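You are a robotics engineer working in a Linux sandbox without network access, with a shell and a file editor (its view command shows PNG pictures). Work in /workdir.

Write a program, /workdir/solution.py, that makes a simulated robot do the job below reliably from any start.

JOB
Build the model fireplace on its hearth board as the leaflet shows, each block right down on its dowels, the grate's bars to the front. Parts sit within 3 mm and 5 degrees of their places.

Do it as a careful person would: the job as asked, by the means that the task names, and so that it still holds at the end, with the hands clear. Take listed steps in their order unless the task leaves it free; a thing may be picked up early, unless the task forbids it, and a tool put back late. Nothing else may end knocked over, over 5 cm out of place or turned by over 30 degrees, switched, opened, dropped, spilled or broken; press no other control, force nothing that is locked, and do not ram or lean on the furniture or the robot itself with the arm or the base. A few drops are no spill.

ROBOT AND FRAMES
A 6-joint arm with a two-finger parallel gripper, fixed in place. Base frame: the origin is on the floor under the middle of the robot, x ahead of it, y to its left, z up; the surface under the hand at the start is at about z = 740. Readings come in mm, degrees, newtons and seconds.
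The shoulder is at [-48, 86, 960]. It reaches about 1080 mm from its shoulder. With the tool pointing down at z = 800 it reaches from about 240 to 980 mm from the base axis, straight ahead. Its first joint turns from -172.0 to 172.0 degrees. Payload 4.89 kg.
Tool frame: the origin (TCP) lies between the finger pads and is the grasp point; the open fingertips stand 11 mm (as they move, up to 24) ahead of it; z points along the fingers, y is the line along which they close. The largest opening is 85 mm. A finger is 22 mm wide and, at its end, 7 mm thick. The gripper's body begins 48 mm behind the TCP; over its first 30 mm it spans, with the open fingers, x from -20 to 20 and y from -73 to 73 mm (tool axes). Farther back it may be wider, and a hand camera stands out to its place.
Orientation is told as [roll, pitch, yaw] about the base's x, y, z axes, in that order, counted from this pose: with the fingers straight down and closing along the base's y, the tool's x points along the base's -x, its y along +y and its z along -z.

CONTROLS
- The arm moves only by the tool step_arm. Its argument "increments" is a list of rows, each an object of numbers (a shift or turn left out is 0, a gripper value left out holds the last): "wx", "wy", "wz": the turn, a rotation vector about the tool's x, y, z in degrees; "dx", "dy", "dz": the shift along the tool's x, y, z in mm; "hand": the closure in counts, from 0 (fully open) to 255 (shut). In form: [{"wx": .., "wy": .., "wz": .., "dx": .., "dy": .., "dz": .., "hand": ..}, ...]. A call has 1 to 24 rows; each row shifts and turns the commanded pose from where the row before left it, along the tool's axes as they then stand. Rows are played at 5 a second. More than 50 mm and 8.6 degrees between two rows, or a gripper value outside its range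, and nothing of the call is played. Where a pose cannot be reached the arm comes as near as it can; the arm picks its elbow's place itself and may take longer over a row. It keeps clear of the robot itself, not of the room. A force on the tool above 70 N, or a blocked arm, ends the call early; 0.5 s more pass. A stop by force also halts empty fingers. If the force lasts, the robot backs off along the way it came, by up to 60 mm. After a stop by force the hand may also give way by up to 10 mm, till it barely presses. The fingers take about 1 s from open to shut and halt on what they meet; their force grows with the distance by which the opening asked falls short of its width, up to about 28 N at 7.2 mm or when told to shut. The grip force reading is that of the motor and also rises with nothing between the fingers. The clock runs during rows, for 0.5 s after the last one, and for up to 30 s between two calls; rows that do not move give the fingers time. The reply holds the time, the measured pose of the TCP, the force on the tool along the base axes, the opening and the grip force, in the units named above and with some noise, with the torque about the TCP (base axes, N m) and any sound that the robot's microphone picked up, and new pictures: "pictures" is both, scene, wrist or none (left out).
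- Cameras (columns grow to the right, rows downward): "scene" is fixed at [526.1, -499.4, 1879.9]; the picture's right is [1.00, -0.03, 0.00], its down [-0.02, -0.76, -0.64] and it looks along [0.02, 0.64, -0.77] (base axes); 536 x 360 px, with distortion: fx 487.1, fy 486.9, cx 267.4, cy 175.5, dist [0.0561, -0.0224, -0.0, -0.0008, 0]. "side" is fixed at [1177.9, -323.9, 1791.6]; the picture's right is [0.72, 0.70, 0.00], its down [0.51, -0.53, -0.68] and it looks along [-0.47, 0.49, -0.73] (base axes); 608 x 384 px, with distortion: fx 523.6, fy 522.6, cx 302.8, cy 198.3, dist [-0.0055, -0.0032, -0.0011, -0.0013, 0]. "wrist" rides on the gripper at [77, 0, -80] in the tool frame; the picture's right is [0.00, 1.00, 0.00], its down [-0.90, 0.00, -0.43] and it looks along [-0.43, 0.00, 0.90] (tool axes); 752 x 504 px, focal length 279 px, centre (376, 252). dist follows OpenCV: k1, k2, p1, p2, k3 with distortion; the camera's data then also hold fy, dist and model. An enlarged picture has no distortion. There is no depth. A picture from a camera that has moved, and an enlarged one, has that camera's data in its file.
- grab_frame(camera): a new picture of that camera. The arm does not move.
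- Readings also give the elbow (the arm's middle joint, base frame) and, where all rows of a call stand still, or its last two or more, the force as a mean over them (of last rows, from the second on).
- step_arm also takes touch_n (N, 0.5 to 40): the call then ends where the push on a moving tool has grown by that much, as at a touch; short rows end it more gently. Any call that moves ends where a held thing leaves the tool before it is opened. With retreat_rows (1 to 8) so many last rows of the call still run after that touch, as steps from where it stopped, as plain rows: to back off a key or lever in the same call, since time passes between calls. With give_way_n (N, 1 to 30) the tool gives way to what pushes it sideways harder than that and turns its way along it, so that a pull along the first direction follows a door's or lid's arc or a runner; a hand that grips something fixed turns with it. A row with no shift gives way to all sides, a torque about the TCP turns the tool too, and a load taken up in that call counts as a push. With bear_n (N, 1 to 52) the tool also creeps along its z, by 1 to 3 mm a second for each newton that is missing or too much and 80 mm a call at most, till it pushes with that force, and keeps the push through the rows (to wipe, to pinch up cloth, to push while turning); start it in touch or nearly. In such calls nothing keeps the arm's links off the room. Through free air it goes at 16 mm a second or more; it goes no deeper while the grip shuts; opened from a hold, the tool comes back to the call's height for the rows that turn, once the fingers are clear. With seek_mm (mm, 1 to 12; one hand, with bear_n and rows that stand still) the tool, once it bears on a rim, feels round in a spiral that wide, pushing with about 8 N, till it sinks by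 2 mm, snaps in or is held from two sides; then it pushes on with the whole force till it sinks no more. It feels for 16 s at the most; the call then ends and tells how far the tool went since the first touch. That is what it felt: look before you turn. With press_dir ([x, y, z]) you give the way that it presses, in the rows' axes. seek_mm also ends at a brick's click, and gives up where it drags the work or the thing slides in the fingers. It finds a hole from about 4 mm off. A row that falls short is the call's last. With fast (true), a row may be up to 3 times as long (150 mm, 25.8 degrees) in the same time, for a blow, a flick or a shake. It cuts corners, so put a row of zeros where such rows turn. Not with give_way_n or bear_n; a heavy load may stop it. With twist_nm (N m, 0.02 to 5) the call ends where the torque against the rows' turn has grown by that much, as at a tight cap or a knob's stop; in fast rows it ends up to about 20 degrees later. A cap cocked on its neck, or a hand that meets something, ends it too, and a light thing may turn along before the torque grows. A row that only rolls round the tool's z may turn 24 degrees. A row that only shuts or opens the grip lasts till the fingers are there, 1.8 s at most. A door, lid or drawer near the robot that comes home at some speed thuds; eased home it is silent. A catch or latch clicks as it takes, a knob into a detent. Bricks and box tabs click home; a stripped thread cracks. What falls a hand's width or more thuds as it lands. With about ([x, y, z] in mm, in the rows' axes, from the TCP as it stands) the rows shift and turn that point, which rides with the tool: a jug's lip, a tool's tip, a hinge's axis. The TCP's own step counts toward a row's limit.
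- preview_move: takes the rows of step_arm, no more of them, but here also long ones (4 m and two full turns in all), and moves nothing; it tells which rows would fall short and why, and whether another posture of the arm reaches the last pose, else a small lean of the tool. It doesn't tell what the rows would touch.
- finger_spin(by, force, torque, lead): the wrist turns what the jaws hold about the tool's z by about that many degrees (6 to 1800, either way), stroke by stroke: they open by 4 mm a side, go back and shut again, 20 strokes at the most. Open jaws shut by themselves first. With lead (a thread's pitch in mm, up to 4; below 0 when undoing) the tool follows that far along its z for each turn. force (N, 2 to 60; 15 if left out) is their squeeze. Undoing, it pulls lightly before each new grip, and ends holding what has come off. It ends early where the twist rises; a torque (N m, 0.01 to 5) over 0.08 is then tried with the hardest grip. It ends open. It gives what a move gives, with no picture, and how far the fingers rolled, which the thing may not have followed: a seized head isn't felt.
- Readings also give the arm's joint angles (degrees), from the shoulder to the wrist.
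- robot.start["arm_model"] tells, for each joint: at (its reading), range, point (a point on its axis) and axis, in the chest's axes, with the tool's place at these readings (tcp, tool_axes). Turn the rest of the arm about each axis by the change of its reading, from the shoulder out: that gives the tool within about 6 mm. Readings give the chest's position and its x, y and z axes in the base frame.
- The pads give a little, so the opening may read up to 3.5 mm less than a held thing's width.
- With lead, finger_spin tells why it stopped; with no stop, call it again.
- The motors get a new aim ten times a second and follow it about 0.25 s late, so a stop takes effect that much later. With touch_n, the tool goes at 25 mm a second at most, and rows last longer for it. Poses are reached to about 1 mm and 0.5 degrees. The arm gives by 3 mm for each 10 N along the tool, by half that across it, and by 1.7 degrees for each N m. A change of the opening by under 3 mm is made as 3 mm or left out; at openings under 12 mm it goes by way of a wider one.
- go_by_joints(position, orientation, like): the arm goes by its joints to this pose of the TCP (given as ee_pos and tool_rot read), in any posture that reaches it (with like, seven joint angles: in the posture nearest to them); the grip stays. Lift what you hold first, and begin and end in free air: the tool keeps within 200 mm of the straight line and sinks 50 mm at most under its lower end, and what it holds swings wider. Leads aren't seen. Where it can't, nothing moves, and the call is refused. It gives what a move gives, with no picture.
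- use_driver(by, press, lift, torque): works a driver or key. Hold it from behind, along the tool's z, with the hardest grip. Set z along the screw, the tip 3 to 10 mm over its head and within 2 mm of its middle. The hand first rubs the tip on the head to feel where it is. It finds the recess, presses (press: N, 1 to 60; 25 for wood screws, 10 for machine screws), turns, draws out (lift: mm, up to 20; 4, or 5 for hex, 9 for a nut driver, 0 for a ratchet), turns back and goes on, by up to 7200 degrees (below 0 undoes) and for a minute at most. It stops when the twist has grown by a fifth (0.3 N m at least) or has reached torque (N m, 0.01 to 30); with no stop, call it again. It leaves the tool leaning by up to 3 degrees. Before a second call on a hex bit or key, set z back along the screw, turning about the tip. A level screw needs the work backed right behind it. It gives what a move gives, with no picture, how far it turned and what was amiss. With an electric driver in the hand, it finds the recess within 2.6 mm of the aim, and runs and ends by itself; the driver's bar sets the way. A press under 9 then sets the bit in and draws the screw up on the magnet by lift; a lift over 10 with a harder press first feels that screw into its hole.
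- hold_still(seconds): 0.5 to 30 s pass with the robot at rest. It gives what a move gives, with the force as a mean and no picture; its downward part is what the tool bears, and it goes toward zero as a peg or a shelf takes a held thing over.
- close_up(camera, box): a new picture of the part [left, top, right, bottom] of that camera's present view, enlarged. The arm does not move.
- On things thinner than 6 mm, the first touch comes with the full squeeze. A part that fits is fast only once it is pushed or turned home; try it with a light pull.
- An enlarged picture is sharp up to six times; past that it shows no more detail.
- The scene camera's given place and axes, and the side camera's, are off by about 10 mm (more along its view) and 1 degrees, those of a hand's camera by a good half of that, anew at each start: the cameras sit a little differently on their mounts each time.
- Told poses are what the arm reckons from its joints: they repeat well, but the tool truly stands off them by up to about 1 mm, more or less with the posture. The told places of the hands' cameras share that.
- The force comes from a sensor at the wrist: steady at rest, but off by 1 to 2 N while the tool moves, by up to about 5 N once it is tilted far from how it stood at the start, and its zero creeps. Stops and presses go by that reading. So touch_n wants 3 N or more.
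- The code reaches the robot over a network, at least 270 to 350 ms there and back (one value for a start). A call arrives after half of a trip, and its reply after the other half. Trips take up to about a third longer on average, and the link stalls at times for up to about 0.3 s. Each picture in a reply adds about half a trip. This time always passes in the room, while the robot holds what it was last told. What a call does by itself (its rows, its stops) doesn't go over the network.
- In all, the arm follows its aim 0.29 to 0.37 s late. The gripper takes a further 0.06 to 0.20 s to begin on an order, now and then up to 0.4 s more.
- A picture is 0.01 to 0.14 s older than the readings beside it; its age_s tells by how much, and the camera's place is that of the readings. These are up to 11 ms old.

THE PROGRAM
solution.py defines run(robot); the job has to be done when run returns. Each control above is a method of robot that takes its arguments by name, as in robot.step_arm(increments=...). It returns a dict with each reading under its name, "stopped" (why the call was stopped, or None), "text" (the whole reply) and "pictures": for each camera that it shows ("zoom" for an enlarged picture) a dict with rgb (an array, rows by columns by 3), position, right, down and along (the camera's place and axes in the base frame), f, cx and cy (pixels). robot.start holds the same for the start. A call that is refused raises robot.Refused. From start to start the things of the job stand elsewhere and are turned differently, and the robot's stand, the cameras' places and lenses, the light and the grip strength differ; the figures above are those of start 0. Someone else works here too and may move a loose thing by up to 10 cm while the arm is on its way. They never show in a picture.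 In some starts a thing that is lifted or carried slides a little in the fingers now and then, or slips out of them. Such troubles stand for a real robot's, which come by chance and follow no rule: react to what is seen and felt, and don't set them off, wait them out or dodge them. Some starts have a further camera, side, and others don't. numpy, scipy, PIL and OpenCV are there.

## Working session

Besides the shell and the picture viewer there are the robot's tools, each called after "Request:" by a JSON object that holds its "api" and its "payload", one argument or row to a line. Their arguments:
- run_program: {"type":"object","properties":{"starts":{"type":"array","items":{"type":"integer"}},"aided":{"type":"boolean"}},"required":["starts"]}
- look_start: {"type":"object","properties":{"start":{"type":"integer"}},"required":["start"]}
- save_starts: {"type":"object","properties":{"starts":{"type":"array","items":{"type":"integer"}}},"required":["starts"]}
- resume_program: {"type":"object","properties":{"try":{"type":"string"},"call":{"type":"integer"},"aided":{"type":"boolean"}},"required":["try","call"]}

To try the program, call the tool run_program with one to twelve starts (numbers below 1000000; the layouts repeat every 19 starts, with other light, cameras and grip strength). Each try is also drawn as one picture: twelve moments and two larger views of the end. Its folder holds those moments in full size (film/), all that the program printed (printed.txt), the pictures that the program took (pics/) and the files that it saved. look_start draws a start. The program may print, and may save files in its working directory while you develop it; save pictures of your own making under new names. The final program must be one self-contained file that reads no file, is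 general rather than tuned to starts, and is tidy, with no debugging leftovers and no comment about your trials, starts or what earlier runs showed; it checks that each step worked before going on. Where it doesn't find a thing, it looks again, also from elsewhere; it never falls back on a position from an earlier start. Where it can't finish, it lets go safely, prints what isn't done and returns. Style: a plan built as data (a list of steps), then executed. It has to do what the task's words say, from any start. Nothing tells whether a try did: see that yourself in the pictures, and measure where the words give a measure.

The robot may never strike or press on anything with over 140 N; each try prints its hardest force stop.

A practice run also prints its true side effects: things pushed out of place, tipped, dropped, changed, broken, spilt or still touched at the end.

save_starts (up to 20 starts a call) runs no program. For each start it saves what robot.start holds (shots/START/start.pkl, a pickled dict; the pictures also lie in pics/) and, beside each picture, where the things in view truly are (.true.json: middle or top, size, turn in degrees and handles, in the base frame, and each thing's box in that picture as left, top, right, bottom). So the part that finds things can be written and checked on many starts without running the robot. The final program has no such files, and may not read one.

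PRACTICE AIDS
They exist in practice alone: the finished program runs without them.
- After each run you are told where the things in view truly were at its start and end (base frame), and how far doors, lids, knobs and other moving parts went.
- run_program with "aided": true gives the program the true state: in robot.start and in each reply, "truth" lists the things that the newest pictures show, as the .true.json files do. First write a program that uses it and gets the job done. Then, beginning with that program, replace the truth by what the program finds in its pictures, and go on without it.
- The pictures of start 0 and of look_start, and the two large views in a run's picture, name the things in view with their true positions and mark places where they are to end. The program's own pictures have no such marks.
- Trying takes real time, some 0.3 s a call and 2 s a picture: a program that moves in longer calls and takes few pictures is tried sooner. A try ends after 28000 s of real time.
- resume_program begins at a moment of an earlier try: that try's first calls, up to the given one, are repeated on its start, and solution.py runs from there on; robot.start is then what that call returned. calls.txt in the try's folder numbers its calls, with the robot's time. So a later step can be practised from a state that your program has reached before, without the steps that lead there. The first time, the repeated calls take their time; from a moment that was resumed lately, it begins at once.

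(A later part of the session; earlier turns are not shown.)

```bash
cd /workdir && cat src/00_head.py src/10_geom.py src/20_parts.py
```

```text
"""Build the model fireplace on its hearth board, in the order of the leaflet.

Lengths are in mm and angles in degrees; a pose is a 4 x 4 matrix. Everything is found
with the wrist camera, whose mount is first calibrated on the hearth board.
"""
import contextlib
import copy
import functools
import itertools
from collections import Counter
from dataclasses import dataclass, field

import cv2
import numpy as np
from scipy import fft
from scipy.spatial import ConvexHull
from scipy.spatial.transform import Rotation


class Trouble(Exception):
    """A step did not go as it should."""


# ---------------------------------------------------------------- geometry

def pose(x=0.0, y=0.0, z=0.0, rx=0.0, ry=0.0, rz=0.0):
    """A shift and a rotation vector as a pose."""
    t = np.eye(4)
    t[:3, :3] = cv2.Rodrigues(np.radians([float(rx), float(ry), float(rz)]))[0]
    t[:3, 3] = x, y, z
    return t


def numbers(t):
    """The shift and the rotation vector of a pose."""
    return np.r_[t[:3, 3], Rotation.from_matrix(t[:3, :3]).as_rotvec(degrees=True)]


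def inverse(t):
    back = np.eye(4)
    back[:3, :3] = t[:3, :3].T
    back[:3, 3] = -t[:3, :3].T @ t[:3, 3]
    return back


def apply(t, points):
    return np.asarray(points, float) @ t[:3, :3].T + t[:3, 3]


def moved(t, shift):
    """The pose shifted along the base axes."""
    t = t.copy()
    t[:3, 3] += shift
    return t


def raised(t, height):
    return moved(t, [0.0, 0.0, height])


def heading(vector):
    return float(np.degrees(np.arctan2(vector[1], vector[0])))


def wrapped(angle):
    return (angle + 180.0) % 360.0 - 180.0


def unit(vector):
    return vector / np.maximum(np.linalg.norm(vector, axis=-1, keepdims=True), 1e-9)


def apart(a, b):
    """The distance and the angle between two poses."""
    d = numbers(inverse(a) @ b)
    return float(np.linalg.norm(d[:3])), float(np.linalg.norm(d[3:]))


def facing_down(normal):
    """The least turn that makes a direction point straight down."""
    axis = np.cross(normal, [0, 0, -1]) + [1e-9, 0, 0]
    return pose(0, 0, 0, *(axis / np.linalg.norm(axis) * np.degrees(np.arccos(np.clip(-normal[2], -1, 1)))))


def box(x0, x1, y0, y1, z0, z1):
    return np.array([[x0, y0, z0], [x1, y1, z1]], float)


def block(length, width, height):
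    return box(-length / 2, length / 2, -width / 2, width / 2, 0, height)


def corners(b):
    return np.array(list(itertools.product(*b.T)))


class Boxes:
    """A set of oriented boxes: the pose of each one's middle, and its half sizes."""

    def __init__(self, poses, halves):
        self.poses = np.reshape(poses, (-1, 4, 4))
        self.halves = np.reshape(halves, (-1, 3))

    @classmethod
    def of(cls, limits, frame=np.eye(4)):
        return cls(frame @ pose(*limits.mean(0)), (limits[1] - limits[0]) / 2)

    @classmethod
    def joined(cls, sets):
        return cls(np.vstack([s.poses for s in sets]), np.vstack([s.halves for s in sets]))

    def at(self, poses):
        """The set at a pose, or once at each of several."""
        poses = np.reshape(poses, (-1, 1, 4, 4))
        return Boxes(poses @ self.poses, np.tile(self.halves, (len(poses), 1)))

    def grown(self, margin):
        return Boxes(self.poses, self.halves + margin)

    def _along_axes(self, other, i, j):
        """For pairs of boxes: the axes that may part them, and their offset and extent along each."""
        a, b = self.poses[i, :3, :3], other.poses[j, :3, :3]
        own, theirs = a.transpose(0, 2, 1), b.transpose(0, 2, 1)
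        crossed = np.cross(own[:, :, None], theirs[:, None]).reshape(-1, 9, 3)
        axes = unit(np.hstack([own, theirs, crossed]) + 1e-7)
        offset = axes @ (self.poses[i, :3, 3:] - other.poses[j, :3, 3:])
        extent = np.abs(axes @ a) @ self.halves[i, :, None] + np.abs(axes @ b) @ other.halves[j, :, None]
        return axes, offset[..., 0], extent[..., 0]

    def _bounds(self):
        return self.poses[:, :3, 3], (np.abs(self.poses[:, :3, :3]) @ self.halves[..., None])[..., 0]

    def _near(self, other, far):
        (own, own_size), (theirs, their_size) = self._bounds(), other._bounds()
        return np.nonzero((np.abs(own[:, None] - theirs) < own_size[:, None] + their_size + far).all(-1))

    def gap(self, other, far=30.0):
        """The least room between the two sets; negative where they overlap."""
        _, offset, extent = self._along_axes(other, *self._near(other, far))
        return float((np.abs(offset) - extent).max(1).min(initial=far))

    def lifts(self, other):
        """How far each box has to rise to be over the other set; -inf where it passes beside it."""
        i, j = self._near(other, [0, 0, np.inf])
        axes, offset, extent = self._along_axes(other, i, j)
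        ends = np.stack([-extent - offset, extent - offset]) / axes[..., 2]
        enter, leave = ends.min(0).max(1), ends.max(0).min(1)
        lifts = np.full(len(self.poses), -np.inf)
        np.maximum.at(lifts, i[enter < leave], leave[enter < leave])
        return lifts


DOWN = np.diag([-1.0, 1.0, -1.0, 1.0])


def tool_poses(values):
    """Poses from rows of x, y, z, yaw, pitch and roll."""
    poses = np.tile(np.eye(4), (len(values), 1, 1))
    poses[:, :3, :3] = Rotation.from_euler("xyz", values[:, :2:-1] * [1, -1, 1], degrees=True).as_matrix()
    poses[:, :3, 3] = values[:, :3]
    return poses @ DOWN


def tool_pose(position, yaw, pitch=0.0, roll=0.0):
    """Fingers down and the camera facing along yaw; pitch swings the fingers that way."""
    return tool_poses(np.array([[*position, yaw, pitch, roll]], float))[0]


def tool_angles(t):
    """The yaw, pitch and roll that tool_pose takes."""
    roll, pitch, yaw = Rotation.from_matrix((t @ DOWN)[:3, :3]).as_euler("xyz", degrees=True)
    return np.array([yaw, -pitch, roll])


# ---------------------------------------------------------------- the kit

DOWEL = 7.0
SLAB_TOP = 37.0

# Each finish as yellowness, redness and brightness, counted from the table's wood.
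FINISH = {
    "wood": (0.0, 0.0, 0.0), "board": (0.15, 0.13, -0.15),
    "stone": (-0.32, 0.0, -0.15), "slate": (-0.37, 0.0, -0.65), "soot": (-0.32, 0.0, -0.95),
    "iron": (-0.28, 0.0, -1.5), "clay": (0.1, 0.42, -0.7), "bark": (-0.12, 0.12, -1.0),
    "log": (0.02, 0.06, -0.2), "paper": (-0.29, 0.0, 0.15), "tape": (-0.2, -0.03, 0.2),
    "hole": (-0.25, 0.1, -1.3), "hand": (-0.28, 0.0, -1.5),
}


class Solid:
    """A convex piece of one finish."""

    def __init__(self, finish, points, frame=np.eye(4)):
        self.finish, self.own, self.frame = finish, points, frame
        self.points = apply(frame, points)
        self.planes = np.unique(ConvexHull(self.points).equations.round(5), axis=0)
        self.boxes = Boxes.of(np.array([np.min(points, 0), np.max(points, 0)]), frame)

    def hit(self, origin, rays):
        """How far along each ray the piece is met; inf for a miss."""
        gap = -(self.planes[:, :3] @ origin + self.planes[:, 3])
        slope = rays @ self.planes[:, :3].T
        with np.errstate(divide="ignore", invalid="ignore"):
            along = gap / slope
        enter = np.where(slope < 0, along, 0).max(1)
        leave = np.where(slope >= 0, along, np.inf).min(1)
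        return np.where(enter < leave, enter, np.inf)


def cuboid(finish, *limits):
    return Solid(finish, corners(box(*limits)))


def prism(finish, profile, half_width):
    return Solid(finish, [(x, y, z) for x, z in profile for y in (-half_width, half_width)])


def turned(finish, profile, x=0.0, y=0.0, z=0.0, sides=12):
    angles = (np.arange(sides) + 0.5) * 2 * np.pi / sides
    return Solid(finish, [(x + r * np.cos(a), y + r * np.sin(a), z + h)
                          for r, h in profile for a in angles])


def dowels(places, z):
    return [turned("wood", [(2.55, 0), (2.55, 4.8), (1.4, DOWEL)], x, y, z) for x, y in places]


def holes(places, z=0.0, radius=2.9):
    return [turned("hole", [(radius, -0.02), (radius, 0.02)], x, y, z) for x, y in places]


@dataclass(eq=False)
class Kind:
    """A part, in its own frame: the origin is under its middle, and its front faces -y.

    turns leave it alike, margin is the doubt about its shape, and berth the room left in passing it.
    """

    name: str
    size: tuple
    solids: list
    turns: tuple = (0, 180)
    margin: float = 0.0
    berth: float = 15.0

    def __post_init__(self):
        self.body, self.round = block(*self.size), len(self.turns) > 2
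        self.points = np.vstack([s.points for s in self.solids])
        self.boxes = Boxes.joined([s.boxes for s in self.solids if s.boxes.halves.min() > 0.1])

    def rests(self):
        """The poses in which the part can lie on a table, with its middle over the origin; upright first."""
        bulk = np.vstack([s.points for s in self.solids if s.finish != "hole"])
        planes, middle = ConvexHull(bulk).equations, self.body.mean(0)
        found = []
        for plane in sorted(planes, key=lambda p: (round(p[2], 2), -np.abs(p[:2]).max())):
            height = -plane[:3] @ middle - plane[3]
            steady = (planes[:, :3] @ (middle + height * plane[:3]) + planes[:, 3]).max() < 0.05
            alike = [-rest[2, :3] @ apply(pose(rz=turn), plane[:3]) for rest in found for turn in self.turns]
            if steady and max(alike, default=0) < 0.95:
                found.append(pose(z=height) @ facing_down(plane[:3]) @ pose(*-middle))
        return found

    def flips(self):
        """The turns about its middle after which the part fills much the same space."""
        middle = pose(*self.body.mean(0))
        return [middle @ pose(0, 0, 0, *turn.as_rotvec(degrees=True)) @ inverse(middle)
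                for turn in Rotation.create_group("O")
                if np.abs(np.abs(turn.apply(self.size)) - self.size).max() < 10]

    def all_rests(self):
        """Its rests, with those that only look the same."""
        return self.rests[:1] + [rest @ pose(rz=turn) for rest in self.rests[1:] for turn in self.turns]


def lying(kind, at):
    """The way to lie on the table that is nearest to a pose, with the middle over the origin."""
    rest = max(kind.all_rests, key=lambda rest: rest[2, :3] @ at[2, :3])
    turn = at[:3, :3] @ rest[:3, :3].T
    return pose(rz=heading([turn[0, 0] + turn[1, 1], turn[1, 0] - turn[0, 1]])) @ rest


def masonry(name, length, width, height, sockets, pegs):
    """A brick block; its facing stands a little proud of its body."""
    x, y = length / 2 + 0.3, width / 2 + 0.2
    return Kind(name, (length, width, height),
                [cuboid("stone", -x, x, -y, y, 0, height)] + holes(sockets) + dowels(pegs, height))


def pair(x=0.0, y=0.0):
    return [(-x, -y), (x, y)]


SLAB = cuboid("stone", -104.7, 104.7, -28.0, 49.5, 20, SLAB_TOP)
HEARTH = Kind("hearth board", (270, 135, 20), [
    cuboid("board", -135, 135, -67.5, 67.5, 0, 20), SLAB,
    cuboid("soot", -16, 16, 5.7, 33.7, SLAB_TOP - 0.1, SLAB_TOP + 0.05),
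] + dowels([(s * x, y) for s in (-1, 1) for x, y in
            [(76.2, 6.7), (76.2, 38.7), (40.0, 42.2), (22.5, 15.7)]], SLAB_TOP), turns=(0,))
GRATE = Kind("fire grate", (26, 20, 13), [
    cuboid("iron", -12.7, 12.7, -10, 8, 0, 12.6), cuboid("iron", -13, 13, 7.8, 10, 0, 20.7),
], turns=(0,))
RACK = Kind("log rack", (30, 24, 21), [
    cuboid("iron", -15, -13.9, -12, 12, 0, 22.3), cuboid("iron", 13.9, 15, -12, 12, 0, 22.3),
    cuboid("iron", -13.9, 13.9, -12, 12, 0, 1.2), cuboid("bark", -13.9, 13.9, -11.8, 11.8, 1.2, 17.5),
    prism("bark", [(2.3, 21.1), (4.7, 17.5), (2.3, 17.5)], 12.1),
    prism("bark", [(8.6, 21.4), (13.5, 19.7), (13.5, 17.5), (8.6, 17.5)], 12.1),
    prism("log", [(-13.2, 2), (-4.6, 2), (-4.6, 17.5), (-7, 20.7), (-12.8, 19.6)], 12.3),
    prism("log", [(-3.8, 2), (4.2, 2), (4.2, 17.5), (2.2, 21), (-2.5, 20.4), (-3.8, 17)], 12.3),
    prism("log", [(5.4, 2), (13.2, 2), (13.2, 19.4), (8.5, 21.3), (5.2, 18.5)], 12.3),
], turns=(0,))
BREAST = Kind("chimney breast", (56, 39, 77.5), [
    cuboid("stone", -28.3, 28.3, -19.6, 19.6, 26.5, 77.5),
    cuboid("stone", -28.3, -16.7, -19.6, 19.6, 0, 26.5), cuboid("stone", 16.7, 28.3, -19.6, 19.6, 0, 26.5),
    cuboid("stone", -26.3, -16.7, -30, -19.6, 0, 36.5), cuboid("stone", 16.7, 26.3, -30, -19.6, 0, 36.5),
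    cuboid("stone", -16.7, 16.7, -30, -19.6, 25, 36.5), cuboid("clay", -28, 28, -32.8, -19.6, 36.5, 41),
    cuboid("iron", -16.7, -16.6, -29.6, 19.4, 0.1, 26.5), cuboid("iron", 16.6, 16.7, -29.6, 19.4, 0.1, 26.5),
    cuboid("iron", -16.6, 16.6, -19.6, 19.4, 26.4, 26.5), cuboid("iron", -16.6, 16.6, -29.6, -19.5, 24.9, 25),
] + holes(pair(22.5)), turns=(0,))
PIER = masonry("brick pier", 20, 53, 77.5, pair(y=16), [(0, 0)])
PANEL = masonry("wall panel", 131, 14, 77.5, pair(40), [])
LINTEL = masonry("lintel", 172.3, 53.3, 15.1, pair(76.2), pair(14))
WIDE = masonry("wide chimney block", 56, 48, 55.7, pair(14), pair(14))
SLIM = masonry("slim chimney block", 46, 32, 56.3, pair(14), pair(14))
COPING = Kind("chimney coping", (56, 42, 12),
              [cuboid("slate", -28, 28, -21, 21, 0, 12)] + holes(pair(14)) + dowels([(0, 0)], 12))
POT = Kind("chimney pot", (17, 17, 23), [
    turned("clay", [(8.5, 0), (8.5, 3), (7.4, 8), (7.0, 20)], sides=24),
    turned("clay", [(8.45, 20), (8.45, 23)], sides=24),
] + holes([(0, 0)]) + holes([(0, 0)], 23, 5.0), turns=tuple(range(0, 360, 30)))
LEAFLET = Kind("leaflet", (420, 136, 290), [
    Solid("paper", corners(box(-210, 210, 0, 3, 0, 303)), pose(y=-68, rx=-18)),
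    Solid("paper", corners(box(-210, 210, -3, 0, 0, 291)), pose(y=68, rx=8)),
    cuboid("paper", -210, 210, -67, 67, 0, 2),
], turns=(0,), margin=6.0)
TAPE = Kind("tape roll", (112, 112, 25), [
    Solid(finish, [apply(pose(rz=a), [r, 0, z]) for r in radii for a in (-23, -8, 8, 23) for z in heights],
          pose(rz=turn))
    for finish, radii, heights in [("wood", (40, 56), (0, 24.8)), ("tape", (42, 56), (24.9, 25))]
    for turn in range(0, 360, 45)
], turns=tuple(range(0, 360, 45)), margin=2.0)


def furniture(length, depth):
    """The table, with the walls behind it and beyond its ends; the origin is on its top."""
    x, y = length / 2, depth / 2
    return (Kind("table", (length, depth, 0), [cuboid("wood", -x, x, -y, y, -25, 0)]),
            Kind("walls", (0, 0, 0), [
                cuboid("stone", -x - 100, x + 100, y + 19, y + 100, 0, 900),
                cuboid("stone", -x - 100, -x - 12, -y - 400, y + 100, 0, 900),
                cuboid("stone", x + 60, x + 100, -y, y + 100, 0, 900),
            ], margin=2.0, berth=1.0))


@dataclass(eq=False)
class Thing:
    """A part where it stands; lead tells how much better it has been seen to fit so than turned round."""

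    kind: Kind
    pose: np.ndarray
    lead: float = 0.0

    @property
    def middle(self):
        return apply(self.pose, self.kind.body.mean(0))

    @property
    def points(self):
        return apply(self.pose, self.kind.points)

    @property
    def boxes(self):
        return self.kind.boxes.at(self.pose)

    @property
    def upright(self):
        return self.pose[2, 2] > 0.99


@dataclass
class Gate:
    """An edge that a part has to pass: its height over the part's place, the offsets to try, the pushes.

    What already stands may hide the part there.
    """

    level: float
    offsets: list
    forces: tuple
    hidden: bool = False


ON_DOWELS = Gate(DOWEL, [(0, 0)] + [apply(pose(rz=turn + 30 * ring), [0, radius, 0])[:2]
                                    for ring, radius in enumerate((1.3, 2.25, 2.6))
                                    for turn in (0, 180, 60, 240, 120, 300)], (12, 25))
BETWEEN_PIERS = Gate(77.5, [(0.5 * k, 1.6) for k in sorted(range(-6, 7), key=abs)], ())
AGAINST_BREAST = Gate(DOWEL, [(0, 0.2), (0, 1.2), (0, -0.8), (0, 2.2)], (12, 20), hidden=True)


@dataclass(eq=False)
class Step:
    """One part of the leaflet: its place on the hearth, the way down, and where it is pressed home."""

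    name: str
    kind: Kind
    place: tuple
    gates: tuple = ()
    press: tuple = ()


PLAN = [
    Step("grate", GRATE, (0, 19.7, SLAB_TOP)),
    Step("left log rack", RACK, (-47.2, 15.7, SLAB_TOP)),
    Step("right log rack", RACK, (47.2, 15.7, SLAB_TOP)),
    Step("chimney breast", BREAST, (0, 15.7, SLAB_TOP), (ON_DOWELS,), ((-16, 0), (16, 0))),
    Step("left pier", PIER, (-76.2, 22.7, SLAB_TOP), (ON_DOWELS,), ((0, -16), (0, 16))),
    Step("right pier", PIER, (76.2, 22.7, SLAB_TOP), (ON_DOWELS,), ((0, -16), (0, 16))),
    Step("wall panel", PANEL, (0, 42.2, SLAB_TOP), (BETWEEN_PIERS, AGAINST_BREAST), ((-44, 0), (44, 0))),
    Step("lintel", LINTEL, (0, 22.7, SLAB_TOP + 77.5), (ON_DOWELS,), ((-72, 0), (72, 0))),
    Step("wide chimney block", WIDE, (0, 22.7, SLAB_TOP + 92.6), (ON_DOWELS,), ((0, 0),)),
    Step("slim chimney block", SLIM, (0, 22.7, SLAB_TOP + 148.3), (ON_DOWELS,), ((0, 0),)),
    Step("coping", COPING, (0, 22.7, SLAB_TOP + 204.6), (ON_DOWELS,), ((-14, 0), (14, 0))),
    Step("chimney pot", POT, (0, 22.7, SLAB_TOP + 216.6), (ON_DOWELS,), ((0, 0),)),
]


def hearth_with(steps):
    """The hearth board with the parts of some steps on it."""
    solids = [Solid(s.finish, s.own, pose(*step.place) @ s.frame) for step in steps for s in step.kind.solids]
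    return Kind(HEARTH.name, HEARTH.size, HEARTH.solids + solids)
```

```bash
cd /workdir && cat src/30_arm.py src/50_room.py
```

```text
# ---------------------------------------------------------------- the arm

OPEN = 85.2
CAMERA = np.array([76.0, 0.0, -81.0])
CAMERA_HOUSING = Boxes.of(box(46, 99, -24, 24, -135, -64))


def tip_length(width):
    """How far the fingertips stand ahead of the TCP at an opening."""
    return float(np.interp(width, [0, 18, 35, 45, 55, 65, 75, OPEN],
                           [24.0, 24.3, 23.2, 21.9, 20.0, 17.7, 14.7, 11.0]))


@functools.lru_cache(maxsize=None)
def hand_shape(shut, wide):
    """The gripper in the tool's frame, as the fingers go between two openings."""
    tip, back, inner, outer = tip_length(shut), tip_length(wide), shut / 2, wide / 2
    knuckle = np.interp(wide, [0, 30, 65, OPEN], [64, 68, 71, 77])
    finger = [box(-11, 11, inner, outer + 7.5, back - 20, tip),
              box(-9, 9, inner, outer + 13, back - 37, tip - 12),
              box(-20, 20, inner, outer + 31, -60, tip - 37)]
    body = [box(-24, 24, -knuckle, knuckle, -110, -48), box(-66, 46, -46, 46, -290, -78)]
    fingers = [Solid("hand", corners(b), pose(rz=turn)) for b in finger for turn in (0, 180)]
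    return Kind("hand", (0, 0, 0), fingers + [Solid("hand", corners(b)) for b in body])


class Kinematics:
    """Closed-form posture of the arm, with its lengths taken from the robot's own model."""

    def __init__(self, start):
        model = start["arm_model"]
        points, axes = np.array(model["point"]) + start["chest position"], np.array(model["axis"])
        self.origin = points[0]
        self.upper, self.fore = (np.linalg.norm(np.cross(points[a] - points[b], axes[1]))
                                 for a, b in [(1, 3), (3, 4)])
        self.link = (points[6] - points[5]) @ -axes[5]
        self.offset = (points[5] - points[0]) @ axes[1]
        self.tool = (np.array(start["ee_pos"]) - points[5]) @ axes[6]
        self.roll_limit = model["range"][6][1] - 3.0

    def posture(self, t):
        """The first and last joints' angles and the places of the others; None if out of reach."""
        wrist = t[:3, 3] - self.tool * t[:3, 2]
        rel = wrist - self.origin
        radius = np.hypot(rel[0], rel[1])
        if radius < 2 * self.offset:
            return None
        turn = np.arctan2(rel[1], rel[0]) - np.arcsin(self.offset / radius)
        across = np.array([-np.sin(turn), np.cos(turn), 0.0])
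        if abs(across @ t[:3, 2]) > 0.87:
            return None
        link = unit(np.cross(t[:3, 2], across))
        reach = wrist - self.link * link - self.offset * across - self.origin
        length = np.linalg.norm(reach)
        roll = np.degrees(np.arctan2(link @ t[:3, 1], -link @ t[:3, 0]))
        if not 280 < length < self.upper + self.fore - 5 or abs(roll) > self.roll_limit:
            return None
        along = (self.upper ** 2 - self.fore ** 2 + length ** 2) / (2 * length)
        elbow = (along * reach + np.sqrt(self.upper ** 2 - along ** 2) * np.cross(reach, across)) / length
        return dict(turn=np.degrees(turn), roll=roll, across=across, joints=[
            self.origin + elbow, self.origin + reach, wrist - self.link * link, wrist])

    def links(self, t):
        """Boxes round the forearm, the wrist and the camera; None if the pose is out of reach."""
        posture = self.posture(t)
        if posture is None:
            return None
        poses, halves = np.tile(np.eye(4), (3, 1, 1)), np.full((3, 3), 58.0)
        for k, (a, b) in enumerate(itertools.pairwise(posture["joints"])):
            along = unit(b - a)
            side = unit(np.cross(along, posture["across"] if k != 1 else [0, 0, 1]))
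            poses[k, :3] = np.stack([along, side, np.cross(along, side), (a + b) / 2], 1)
            halves[k, 0] += np.linalg.norm(b - a) / 2
        return Boxes.joined([Boxes(poses, halves), CAMERA_HOUSING.at(t)])

    def span(self, a, b):
        """Two poses as rows for tool_poses, turned the way round that the last joint allows."""
        ends = [self.posture(a), self.posture(b)]
        first = np.r_[a[:3, 3], tool_angles(a)]
        change = np.r_[b[:3, 3] - a[:3, 3], wrapped(tool_angles(b) - first[3:])]
        if None not in ends:
            wanted = (ends[1]["turn"] - ends[1]["roll"]) - (ends[0]["turn"] - ends[0]["roll"])
            change[3] = wanted + wrapped(change[3] - wanted)
        return np.array([first, first + change])

    @staticmethod
    def rows(stops, step):
        """How many of the arm's rows it takes from each stop to the next."""
        change = np.diff(stops, axis=0)
        return np.maximum(np.linalg.norm(change[:, :3], axis=1) / step, np.abs(change[:, 3:]).sum(1) / 8.2)

    def through(self, stops, step):
        """Evenly spaced poses through rows for tool_poses; None if any is out of reach."""
        marks = np.r_[0, np.cumsum(self.rows(stops, step) + 1e-6)]
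        evenly = np.linspace(0, marks[-1], int(marks[-1]) + 2)[1:]
        path = list(tool_poses(np.stack([np.interp(evenly, marks, column) for column in stops.T], 1)))
        return path if all(self.posture(t) for t in path) else None

    def sweep(self, a, b, step=40.0):
        return self.through(self.span(a, b), step)


class Arm:
    """Turns poses into rows, and keeps track of the commanded pose and of the grip."""

    def __init__(self, robot):
        self.robot = robot
        self.kinematics = Kinematics(robot.start)
        self.reading = robot.start
        self.aim = self.at

    @property
    def at(self):
        roll, pitch, yaw = self.reading["tool_rot"]
        return tool_pose(self.reading["ee_pos"], yaw, -pitch, roll)

    @property
    def width(self):
        return self.reading["width"]

    def _call(self, rows, **options):
        try:
            self.reading = self.robot.step_arm(increments=rows, **options)
        except self.robot.Refused as refusal:
            raise Trouble(f"a move was refused: {refusal}") from refusal
        return self.reading["stopped"]

    def play(self, path, **options):
        """Go through the poses. Returns why the arm stopped early, or None."""
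        start = self.aim
        for first in range(0, len(path), 24):
            aim, rows = self.aim, []
            for target in path[first:first + 24]:
                row = numbers(inverse(aim) @ target).round(1)
                aim = aim @ pose(*row)
                rows.append(dict(zip(("dx", "dy", "dz", "wx", "wy", "wz"), row.tolist())))
            stopped = self._call(rows, **options)
            if stopped or apart(aim, self.at)[0] > 20:
                self.aim = self.at
                return stopped or "the arm fell short"
            self.aim = aim
        drift = numbers(inverse(self.aim) @ self.at)
        self.aim = self.aim @ pose(*(drift * min(0.4, apart(start, self.aim)[0] / 300)))
        return None

    def line(self, target, step=40.0):
        path = self.kinematics.sweep(self.aim, target, step)
        if path is None:
            raise Trouble("a pose is out of reach")
        return path

    def follow(self, path, **options):
        """Go through poses in free air."""
        if path is None:
            raise Trouble("there is no free way for the hand")
        stopped = self.play(path, **options)
        if stopped:
            raise Trouble(stopped)

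    def go(self, target, step=40.0):
        self.follow(self.line(target, step))

    def lower(self, depth, force=4.0, step=1.0):
        """Go straight down till the push has grown by a force. Returns whether it did."""
        start, before = self.aim, self.at
        stopped = self.play(self.line(raised(start, -depth), step), touch_n=force)
        sunk = before[2, 3] - self.at[2, 3]
        if stopped:
            self.aim = raised(start, -sunk)
        elif sunk < depth - 1.5:
            self.go(raised(start, -sunk))
        return bool(stopped)

    def settle(self, target, point):
        """Come down to a pose and, making up for the play in the joints, set a held point right over its place."""
        self.follow(self.line(raised(target, 2), 3), touch_n=8)
        self.follow([self.aim @ inverse(self.at) @ target], touch_n=8)
        for tolerance in np.arange(0.35, 0.8, 0.06):
            error = (apply(target, point) - apply(self.at, point)) * [1, 1, 0]
            note("settle", None, None, np.linalg.norm(error), numbers(inverse(self.at) @ target))
            if np.linalg.norm(error) < tolerance:
                return
            self.follow([moved(self.aim, 0.7 * error)], touch_n=8)

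    def set_width(self, width):
        counts = int(np.clip(round((OPEN - width) * 255 / OPEN), 0, 255))
        self._call([dict(hand=counts)])


# ---------------------------------------------------------------- ways through the room

OVER_LOOSE_PARTS = 125.0
CARRY_STEP = 25.0
WAYPOINTS = [(0.1, 0), (0.35, 0), (0.35, 0.5), (0.35, 1), (0.6, 0.6), (0.6, 1), (0.8, 1)]


class Room:
    """What is known to stand where, and the ways of the hand through it."""

    def __init__(self, kinematics):
        self.kinematics = kinematics
        self.table = self.walls = self.hearth = None
        self.fixtures, self.loose = [], []

    def changed(self, without, added=()):
        """The room as it would be with one loose part gone and others come."""
        room = copy.copy(self)
        room.loose = [t for t in self.loose if t is not without] + list(added)
        return room

    def things(self, *without):
        known = [self.table, self.walls, self.hearth] + self.fixtures + self.loose
        return [t for t in known if t is not None and t not in without]

    def obstacles(self, *without, berth=0.0):
        return Boxes.joined([t.boxes.grown(t.kind.margin + berth * t.kind.berth)
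                             for t in self.things(*without)])

    def inside(self, points):
        """How far points lie within the table's edges."""
        local = apply(inverse(self.table.pose), points)
        return (self.table.kind.body[1, :2] - np.abs(local[..., :2])).min(-1)

    def on_hearth(self, part):
        """Whether a loose part lies over the slab, or over what is built on it."""
        return part.boxes.lifts(SLAB.boxes.at(self.hearth.pose).grown(5)).max() > -np.inf

    def clearance(self, path, shape, obstacles):
        """The least room round the arm and a shape in the tool's frame, over some poses."""
        links = [self.kinematics.links(t) for t in path]
        if None in links:
            return -np.inf
        return Boxes.joined(links + [shape.at(path)]).gap(obstacles)

    def hover(self, at, shape):
        """How far the tool has to rise from a pose to be free to travel; None if it can't."""
        links = self.kinematics.links(at)
        for berth in (1, 0.5) if links else ():
            obstacles = self.obstacles(berth=berth)
            height = max(Boxes.joined([links, shape.at(at)]).lifts(obstacles).max() + 2, 0) + 15 * (1 - berth)
            if height < 200 and self.clearance([raised(at, height)], shape, obstacles) > 0:
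                return height
        return None

    def detours(self, a, b, floor):
        """Ways from a to b as lists of poses that keep over a height: low and straight ones first."""
        front = -self.table.pose[:3, 1]

        def lifted(t, height, back):
            inward = -unit(t[:3, 3] * [1, 1, 0])
            t = moved(t, front * back + [0, 0, max(height - t[2, 3], 0)])
            shifts = (moved(t, inward * pull) for pull in range(0, 200, 20))
            return next((s for s in shifts if self.kinematics.posture(s)), t)

        if min(a[2, 3], b[2, 3]) > floor or apart(a, b)[0] < 130:
            yield [b]
        level = max(a[2, 3], b[2, 3], floor)
        options = itertools.product((0, 30, 60, 100, 150, 210, 280), (0, 50, 110, 180))
        for up, back in sorted(options, key=lambda o: o[0] + 1.2 * o[1]):
            yield [lifted(a, level + up, 0), lifted(a, level + up, back),
                   lifted(b, level + up, back), lifted(b, level + up, 0), b]
            if back:
                yield [lifted(a, level + up, back), lifted(b, level + up, back), b]

    def route(self, a, b, shape):
        """A free path from a to b, high enough to pass a part that has been moved unseen; None if there is none."""
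        for berth in (1, 0.5):
            obstacles = self.obstacles(berth=berth)
            least = min(0, *(self.clearance([t], shape, obstacles) for t in (a, b))) - 0.5
            for stops in self.detours(a, b, self.table.pose[2, 3] + OVER_LOOSE_PARTS):
                path = []
                for first, last in zip([a] + stops, stops):
                    leg = self.kinematics.sweep(first, last, step=35) if first is not last else []
                    if leg is None or self.clearance([first] + leg, shape, obstacles) < max(least, -15 * berth):
                        break
                    path += leg
                else:
                    return path
        return None

    @staticmethod
    def skims(ends, shape, obstacles):
        """Ways by one waypoint, each as low as the shape can pass, as rows for tool_poses."""
        share = np.linspace(0, 1, 16)[:, None]
        length = np.linalg.norm(ends[1, :2] - ends[0, :2])
        ahead = unit(ends[1, :2] - ends[0, :2] + 1e-6)
        for (along, turned_by), aside in itertools.product(WAYPOINTS, range(-200, 201, 40)):
            via = np.r_[ends[0, :2] + along * length * ahead + aside * ahead[::-1] * [-1, 1],
                        (ends[0] + turned_by * (ends[1] - ends[0]))[2:]]
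            stops = np.vstack([ends[0] + share * (via - ends[0]), via + share[1:] * (ends[1] - via)])
            lifts = shape.at(tool_poses(stops)).lifts(obstacles).reshape(len(stops), -1).max(1)
            needed = np.pad(stops[:, 2] + lifts + 2, 1, mode="edge")
            needed = np.max([needed[:-2], needed[1:-1], needed[2:]], axis=0)
            stops[:, 2] = np.maximum(needed, ends[:, 2].min() - 40)
            if stops[:, 2].max() < ends[:, 2].max() + 200:
                yield np.vstack([ends[0], stops, ends[1]])
                stops[len(share):, 2] = np.maximum(stops[len(share):, 2], ends[1, 2])
                yield np.vstack([ends[0], stops, ends[1]])

    def risk(self, stops, load):
        """What harm a part would do by falling, summed along a way."""
        middles = (stops[1:] + stops[:-1]) / 2
        boxes = load.at(tool_poses(middles))
        centres = boxes.poses[:, :3, 3].reshape(len(middles), -1, 3).mean(1)
        harm = 1 + (centres[:, 2] - self.table.pose[2, 3]) / 40 + np.clip(70 - self.inside(centres), 0, 70) / 3
        for things, weight in [(self.loose + self.fixtures, 6), ([self.hearth], 4)]:
            if things:
                below = boxes.grown(12).lifts(Boxes.joined([t.boxes for t in things])) > -np.inf
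                harm += weight * below.reshape(len(middles), -1).any(1)
        return harm @ self.kinematics.rows(stops, CARRY_STEP)

    def carry(self, a, b, hand, load):
        """A path for a held part that keeps low, and over the bare table where it can."""
        shape, ends = Boxes.joined([hand, load, CAMERA_HOUSING]), self.kinematics.span(a, b)
        ways = [(self.risk(stops, load) / berth ** 0.5, stops, berth) for berth in (1, 0.5)
                for stops in self.skims(ends, shape, self.obstacles(berth=berth))]
        for _, stops, berth in sorted(ways, key=lambda way: way[0]):
            path = self.kinematics.through(stops, CARRY_STEP)
            if path and self.clearance(path[1:], shape, self.obstacles(berth=0.4 * berth)) > 0:
                return path
        return self.route(a, b, shape)


# ---------------------------------------------------------------- grasps

GRIP_PLAY, RELEASE_PLAY = 10, 7
WIDEST = 78.0
PAD = np.array([(x, 0, -z) for x in np.linspace(-10, 10, 9) for z in np.linspace(1, 25, 11)])
TILTS = [0] + [sign * tilt for tilt in (10, 20, 29, 37, 45, 53, 61) for sign in (1, -1)]
MAKESHIFT = 12.0


@dataclass
class Grasp:
    """The tool's pose in a part's frame. If the hand leans as it grips, the part tips into line with it."""

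    tool: np.ndarray
    width: float
    cost: float
    lean: float = 0.0

    def hand(self, play=0):
        return hand_shape(round(self.width), min(round(self.width) + play, round(OPEN))).boxes

    def taking(self, part):
        return part.pose @ self.tool @ pose(z=11) @ pose(rx=self.lean) @ pose(z=-11)


@dataclass
class Move:
    """How a part is taken, where it is put down, and how high the hand hovers at each end."""

    part: Thing
    grasp: Grasp
    target: np.ndarray
    lift: float
    drop: float
    cost: float


def pinches(part, axis, turn):
    """The ways to take a part across one of its axes; best with much pad on it and its end face in sight."""
    kind, at = part.kind, part.pose @ pose(rz=turn)
    width, across = kind.size[axis], at[:3, axis]
    if width > WIDEST or abs(across[2]) > 0.6:
        return
    frame = pose(*part.middle, rz=heading(across) - 90) @ pose(rx=np.degrees(np.arcsin(across[2])))
    half = apply(inverse(frame) @ at, corners(kind.body)).max(0)
    pitch, edge = (8, 9) if part.upright else (np.clip(half[0] / 4, 3, 8), -2)
    reach = max(int((half[0] - edge) // pitch), 0)
    lows = {max(2.2, 2 * half[2] - bite) - half[2] for bite in (26, 18, 12, 8)}
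    leans = (0, 6, -6, 11, -11) if half[2] > 3 * half[1] else (0,)
    to_part, to_body = inverse(part.pose) @ frame, inverse(at) @ frame
    for side, tilt in itertools.product((0, 180), TILTS):
        slant = tool_pose((0, 0, 11 * abs(np.sin(np.radians(tilt)))), side, tilt)
        for along, low in itertools.product(pitch * np.arange(-reach, reach + 1), lows):
            tip = moved(slant, [along, 0, low])
            pad = apply(to_body @ tip, PAD)
            touching = ((pad > kind.body[0]) & (pad < kind.body[1])).all(1)
            if touching.mean() > (0.18 if part.upright else 0.12):
                lever = abs(apply(tip, PAD[touching])[:, 0].mean())
                ahead = along * (-1 if side else 1)
                unseen = 0 if half[0] + ahead < 50 else 1 if half[0] - ahead < 95 else 1.5
                cost = touching.mean() ** -0.5 + lever / 25 + abs(tilt) / 20 + (tilt / 40) ** 2 + unseen
                for lean in leans:
                    yield Grasp(to_part @ tip @ pose(z=-tip_length(width)), width, cost + abs(lean) / 5, lean)


def by_dowels(part):
    """The ways to take the lintel by its two dowels, where the hand can't get across it."""
    for side, tilt in itertools.product((90, -90), TILTS):
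        height = part.kind.size[2] + 0.4 + 11 * abs(np.sin(np.radians(tilt)))
        corner = 11 * np.sign(tilt) * np.cos(np.radians(tilt))
        tip = pose(rz=side) @ tool_pose((corner, 0, height), 0, tilt)
        yield Grasp(tip @ pose(z=-tip_length(33)), 33, MAKESHIFT + abs(tilt) / 20)


def grasps(part):
    """The ways to take a part as it stands, the firmest first."""
    turns = (0, 30, 60) if part.kind.round and part.upright else (0,)
    found = [g for turn in turns for axis in range(3) for g in pinches(part, axis, turn)]
    if part.kind is LINTEL and part.upright:
        found += by_dowels(part)
    return sorted(found, key=lambda g: g.cost)


def hanging(kind, held):
    """Boxes round a part in the fingers, with room for it to slide down in them."""
    return kind.boxes.at([held, pose(z=min(kind.size[2] / 4, 12)) @ held])


def over_table(room, poses, hand):
    """Which of the tool's poses point down enough, and keep the hand off the table."""
    boxes = Boxes.joined([hand, CAMERA_HOUSING]).at(poses)
    lowest = boxes.poses[:, 2, 3] - (np.abs(boxes.poses[:, 2, :3]) * boxes.halves).sum(1)
    return (poses[:, 2, 2] < -0.45) & (lowest.reshape(len(poses), -1).min(1) > room.table.pose[2, 3] + 2)


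def approach(room, part, at, grasp, play):
    """The cost and the height of a straight way down to a part; None if there is none."""
    hand = grasp.hand(play)
    if not over_table(room, at[None], hand)[0] or not room.kinematics.posture(at):
        return None
    obstacles = room.obstacles(room.table)
    if room.clearance([at], hand, obstacles) < 1.2:
        return None
    laden = Boxes.joined([hand, hanging(part.kind, inverse(grasp.tool))])
    heights = [room.hover(at, laden), room.changed(None, [part]).hover(at, hand)]
    if None in heights:
        return None
    gap = room.clearance([raised(at, h) for h in np.arange(9, max(heights), 15)], hand, obstacles)
    return (5 / min(gap, 14), max(heights)) if gap >= 1.2 else None


def plan_move(room, part, targets, limit=np.inf):
    """The best way to take a part and put it at one of the targets, given with their costs."""
    best, rest = None, room.changed(part)
    ends = np.reshape([t for _, t in targets], (-1, 4, 4))
    for grasp in grasps(part) if targets else []:
        if grasp.cost + 0.7 >= (best.cost if best else limit):
            break
        at = grasp.taking(part)
        fingers = hand_shape(round(grasp.width) + 2, round(grasp.width) + GRIP_PLAY).boxes
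        usable = list(itertools.compress(targets, over_table(room, ends @ grasp.tool, grasp.hand(RELEASE_PLAY))))
        way = [raised(part.pose @ grasp.tool, height) for height in (0, 10, 20, 30)]
        if not usable or not room.kinematics.posture(at) or fingers.at(way).gap(part.boxes) <= 0:
            continue
        pick = approach(rest, part, at, grasp, GRIP_PLAY)
        for extra, target in usable if pick else []:
            twist = np.ptp(room.kinematics.span(at, target @ grasp.tool)[:, 3]) / 400
            cost, least = grasp.cost + pick[0] + extra + twist, best.cost if best else limit
            put = cost + 0.35 < least and approach(rest, Thing(part.kind, target), target @ grasp.tool,
                                                   grasp, RELEASE_PLAY)
            if put and cost + put[0] < least:
                best = Move(part, grasp, target, pick[1], put[1], cost + put[0])
    return best


def turns_to_go(kind, at):
    """How many quarter turns in the fingers it takes to stand a part up."""
    if abs(at[2, 2]) > 0.7:
        return 0 if at[2, 2] > 0 else 2
    return 1 if kind.size[int(abs(at[2, 0]) > 0.7)] <= WIDEST else 2


def spots(room, part, rests, count=6):
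    """Roomy places all over the table for a part to lie in given ways, with their costs; near ones first."""
    grid = apply(room.table.pose, [(x, y, 0) for x in range(-560, 561, 30) for y in range(-180, 181, 30)])
    reach = np.linalg.norm(grid - room.kinematics.origin, axis=1)
    grid = grid[(reach > 430) & (reach < 850) & (room.inside(grid) > 70)]
    obstacles, found = room.obstacles(part, room.table), []
    for rest, turn in itertools.product(rests, range(-135, 181, 45)):
        targets = [moved(pose(rz=turn) @ rest, point) for point in grid]
        gaps = np.array([part.kind.boxes.at(t).gap(obstacles, 90) for t in targets])
        costs = np.linalg.norm(grid - part.middle, axis=1) / 250 + 30 / np.maximum(gaps, 1) + abs(turn) / 250
        costs[gaps < 20] = np.inf
        for _ in range(count):
            best = costs.argmin()
            if np.isfinite(costs[best]):
                found.append((costs[best], targets[best]))
            costs[np.linalg.norm(grid - grid[best], axis=1) < 100] = np.inf
    return sorted(found, key=lambda f: f[0])


def plan_next(room, part, places):
    """The move that brings a part to one of its places or, as it lies, a quarter turn nearer upright."""
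    if part.upright:
        return plan_move(room, part, places, MAKESHIFT)
    better = [rest for rest in part.kind.all_rests if np.abs(rest[2, :3]).max() > 0.999
              and turns_to_go(part.kind, rest) < max(turns_to_go(part.kind, part.pose), 1)]
    return plan_move(room, part, spots(room, part, better))


def plan_aside(room, part, places):
    """The move that takes a part out of the way, onto the table."""
    return plan_next(room, part, []) or plan_move(room, part, spots(room, part, [lying(part.kind, part.pose)]))


def plan_shift(room, part, places):
    """The move that lays a part somewhere else, as it is, so that its next move can be made."""
    for cost, target in spots(room, part, [lying(part.kind, part.pose)], 5):
        move = plan_move(room, part, [(cost, target)])
        there = Thing(part.kind, target)
        if move and plan_next(room.changed(part, [there]), there, places):
            return move
    return None
```

```bash
cd /workdir && cat src/60_scout.py
```

```text
# ---------------------------------------------------------------- looking round

TABLE_TOP = 740.0
OVERHEAD = 345.0
PLUMB = -11.0
BIG_FIRST = [PANEL, BREAST, PIER, WIDE, SLIM, LINTEL, COPING, RACK, GRATE, POT]


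class Scout:
    """Moves the hand through free air, takes pictures, and keeps the room up to date."""

    def __init__(self, robot):
        self.robot, self.arm, self.camera = robot, Arm(robot), Camera()
        self.room = Room(self.arm.kinematics)
        self.frame = np.array(robot.start["pictures"]["wrist"]["rgb"].shape[1::-1])
        self.lens = self.rig = self.handled = None
        self.done, self.rounds, self.calibrated, self.fresh = [], 0, False, False

    def hand(self):
        return hand_shape(round(self.arm.width), round(self.arm.width))

    def shape(self):
        return self.hand().boxes

    def travel(self, target):
        self.arm.follow(self.room.route(self.arm.aim, target, self.shape()))

    def picture(self, middle=(0.5, 0.5), share=1.0):
        size = self.frame * np.clip(share, 0.2, 1)
        corner = np.clip(self.frame * middle - size / 2, 0, self.frame - size)
        part = [int(v) for v in np.r_[corner, corner + size]]
        return self.robot.close_up(camera="wrist", box=part)["pictures"]["zoom"]

    def look(self, points=None):
        """A view of the given points, or else of all that lies before the fingers."""
        middle, share = (0.5, 0.0), 2 / 3
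        if points is not None:
            self.lens.told = self.arm.at @ self.rig
            pixels = np.clip(self.lens.pixels(points) / self.frame, 0, 1)
            middle, share = (pixels.min(0) + pixels.max(0)) / 2, np.ptp(pixels, axis=0).max() + 0.1
        return View(self.camera, self.picture(middle, share), Thing(self.hand(), self.arm.at))

    def visit(self, poses):
        """Go to the first of the poses that is free; False if none is."""
        room, shape = self.room, self.shape()
        for at in poses:
            path = room.clearance([at], shape, room.obstacles(berth=1)) > 0 and room.route(self.arm.aim, at, shape)
            if path:
                self.arm.follow(path)
                return True
        return False

    def facing(self, point, yaw, pitch=0, roll=0, distance=220):
        """Poses from which the camera faces a point, nearest first; yaw counts from the table's back."""
        slant = tool_pose((0, 0, 0), heading(self.room.table.pose[:, 1]) + yaw, pitch, roll)
        return [moved(slant, point - apply(slant, CAMERA + np.array([-0.2, 0, 0.98]) * (distance + more)))
                for more in (0, 30, 60, 100, 150)]

    def overview(self):
        """Pictures from high up, in a fan before the robot."""
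        pictures = []
        self.arm.go(raised(self.arm.aim, TABLE_TOP + OVERHEAD + 15 - self.arm.aim[2, 3]))
        bearings = (0, 30, 60) if heading(self.arm.aim[:, 3]) < 30 else (60, 30, 0)
        for bearing in bearings:
            place = apply(pose(rz=bearing), [560, 0, TABLE_TOP + OVERHEAD + 15])
            self.arm.go(tool_pose(place, bearing))
            pictures.append((self.picture(), self.arm.at))
        self.camera.learn_wood([p for p, _ in pictures])
        views = [View(self.camera, p, Thing(self.hand(), at)) for p, at in pictures]
        self.lens, self.rig = copy.copy(views[-1]), inverse(self.arm.at) @ views[-1].told
        return views

    def scan(self):
        """Views from high up, all along the table."""
        table, views = self.room.table, []
        stations = [(-0.38, -0.1, 1), (-0.27, 0.2, 1), (-0.15, -0.1, 1), (0, 0, 1), (0, 0, -1),
                    (0.14, -0.1, -1), (0.27, 0.2, -1), (0.38, 0, -1)]
        for along, back, side in stations:
            at = table.pose @ tool_pose([along * table.kind.size[0], back * table.kind.size[1], OVERHEAD],
                                        90 + 90 * side)
            inward = -unit(at[:3, 3] * [1, 1, 0])
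            poses = [moved(at, inward * pull) for pull in range(0, 300, 15)]
            if self.visit(t for t in poses if self.arm.kinematics.posture(moved(t, -12 * inward))):
                if self.arm.width > 3:
                    self.arm.set_width(0)
                views.append(self.look())
        return views

    def inspect(self, point):
        """Close views of a point from all round, from other sides in each round."""
        views = []
        for side in np.arange(-135, 180, 90) + 30 * (self.rounds % 3 - 1):
            ways = [way for slant in (35, 25, 12) for way in
                    [(side, PLUMB + slant, 0), (side + 90, PLUMB, -slant), (side - 90, PLUMB, slant)]]
            if self.visit(t for way in ways for t in self.facing(point, *way, distance=190)[:3]):
                views.append(self.look(point + corners(box(-70, 70, -70, 70, 0, 60))))
        return views

    def settle_in(self):
        """Find the table and the hearth, and calibrate the camera on the hearth."""
        room = self.room
        self.camera.mount, room.hearth, room.fixtures = np.eye(4), None, []
        wide = self.overview()
        room.table, room.walls = find_table(wide, TABLE_TOP)
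        views = self.scan()
        room.hearth, _ = calibrate(self.camera, wide + views, find_hearth(wide + views, room.table, HEARTH),
                                   [room.table], 1e-3)
        room.table, room.walls = find_table(views, TABLE_TOP)
        self.survey(wide + views, [])
        close = []
        for yaw, pitch, roll in [(0, 0, -20), (-80, 0, 0), (0, 22, 0), (0, -10, 0), (80, 0, 0), (0, 0, 20)]:
            if self.visit(self.facing(raised(room.hearth.pose, SLAB_TOP)[:3, 3], yaw, pitch, roll)):
                close.append(self.look())
        room.hearth, sure = calibrate(self.camera, wide + views + close, room.hearth, [room.table], 3)
        note("calibrated", None, None, sure, [10 * support(outlines([v], room.hearth, [room.table], 1.5), room.hearth, 0.9) for v in wide + views + close])
        if sure < SURE or len(close) < 3:
            raise Trouble("the camera could not be calibrated")
        room.table, room.walls = find_table(views, room.hearth.pose[2, 3])
        self.calibrated = True
        return wide + views

    def adopt(self, survey):
        room, found = self.room, survey.known[3:]
        room.loose = [t for t in found if t.kind in BIG_FIRST]
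        room.fixtures = [t for t in found if t.kind not in BIG_FIRST] + survey.clutter()
        note("survey", survey.views, None, len(room.loose), [10 * t.sure for t in found])

    def survey(self, views, kinds):
        """Find the parts that stand upright on the table, and what else is there."""
        room = self.room
        survey = Survey(views, [room.table, room.walls, room.hearth],
                        [t for t in room.loose + room.fixtures + [self.handled] if t and t.upright])
        survey.find_fixtures()
        for kind in sorted(kinds, key=BIG_FIRST.index):
            survey.match(kind, survey.guesses(kind), CLEAR)
        self.adopt(survey)
        return survey

    def search(self, survey, missing, last):
        """Look closely for parts that lie in any way, nearest first to where one was last known."""
        hearth, visited = self.room.hearth.middle, []
        places = [survey.grid.outline(blob)[0][:3, 3] for blob in survey.leftovers(1)[:5]]
        places += [survey.locate(kind, near) for kind in missing for near in (last, hearth)]
        for place in sorted(places, key=lambda place: np.hypot(*(place - last)[:2])):
            if missing and all(np.hypot(*(place - other)[:2]) > 35 for other in visited):
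                visited.append(place)
                place = np.r_[place[:2], ground(survey.known[:1] + survey.known[2:], [place])]
                survey.add(self.inspect(place))
                for kind in list(missing):
                    survey.propose(kind, place)
                    if survey.match(kind, [], CLEAR, 5):
                        missing.remove(kind)
        for kind in missing:
            survey.match(kind, [], FAINT, 5)
        self.adopt(survey)

    def take_stock(self, kinds):
        """Find everything on the table anew. What has been handled or knocked over may lie in any way."""
        room = self.room
        doubtful = {t for t in room.loose if not t.upright} | ({self.handled} - {None})
        if self.calibrated:
            views = self.scan()
            guess = find_hearth(views, room.table, hearth_with(self.done))
            room.hearth, _ = fit(best_views(views, guess.middle, 4), guess, [room.table])
        else:
            views = self.settle_in()
        survey = self.survey(views, (Counter(kinds) - Counter(t.kind for t in doubtful)).elements())
        missing = (Counter(kinds) - Counter(t.kind for t in room.loose)).elements()
        if len(room.loose) < len(kinds):
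            self.search(survey, sorted(missing, key=BIG_FIRST.index), (self.handled or room.hearth).middle)
        self.fresh, self.rounds = True, self.rounds + 1

    def look_out(self, at):
        """From high over a pose, make sure that nothing has been moved since the last survey."""
        poses = (raised(at, self.room.table.pose[2, 3] + height - at[2, 3]) for height in range(260, 120, -20))
        fresh, self.fresh = self.fresh, False
        if self.visit(poses):
            view = View(self.camera, self.picture(), Thing(self.hand(), self.arm.at))
            strange = cv2.morphologyEx(view.unexplained(self.room.things()), cv2.MORPH_OPEN, disc(9))
            note("lookout", view, self.room.hearth, strange.sum(), [b.sum() for b in blobs(strange, 20)])
            if blobs(strange, 100) and not fresh:
                raise Trouble("something has been moved")
```

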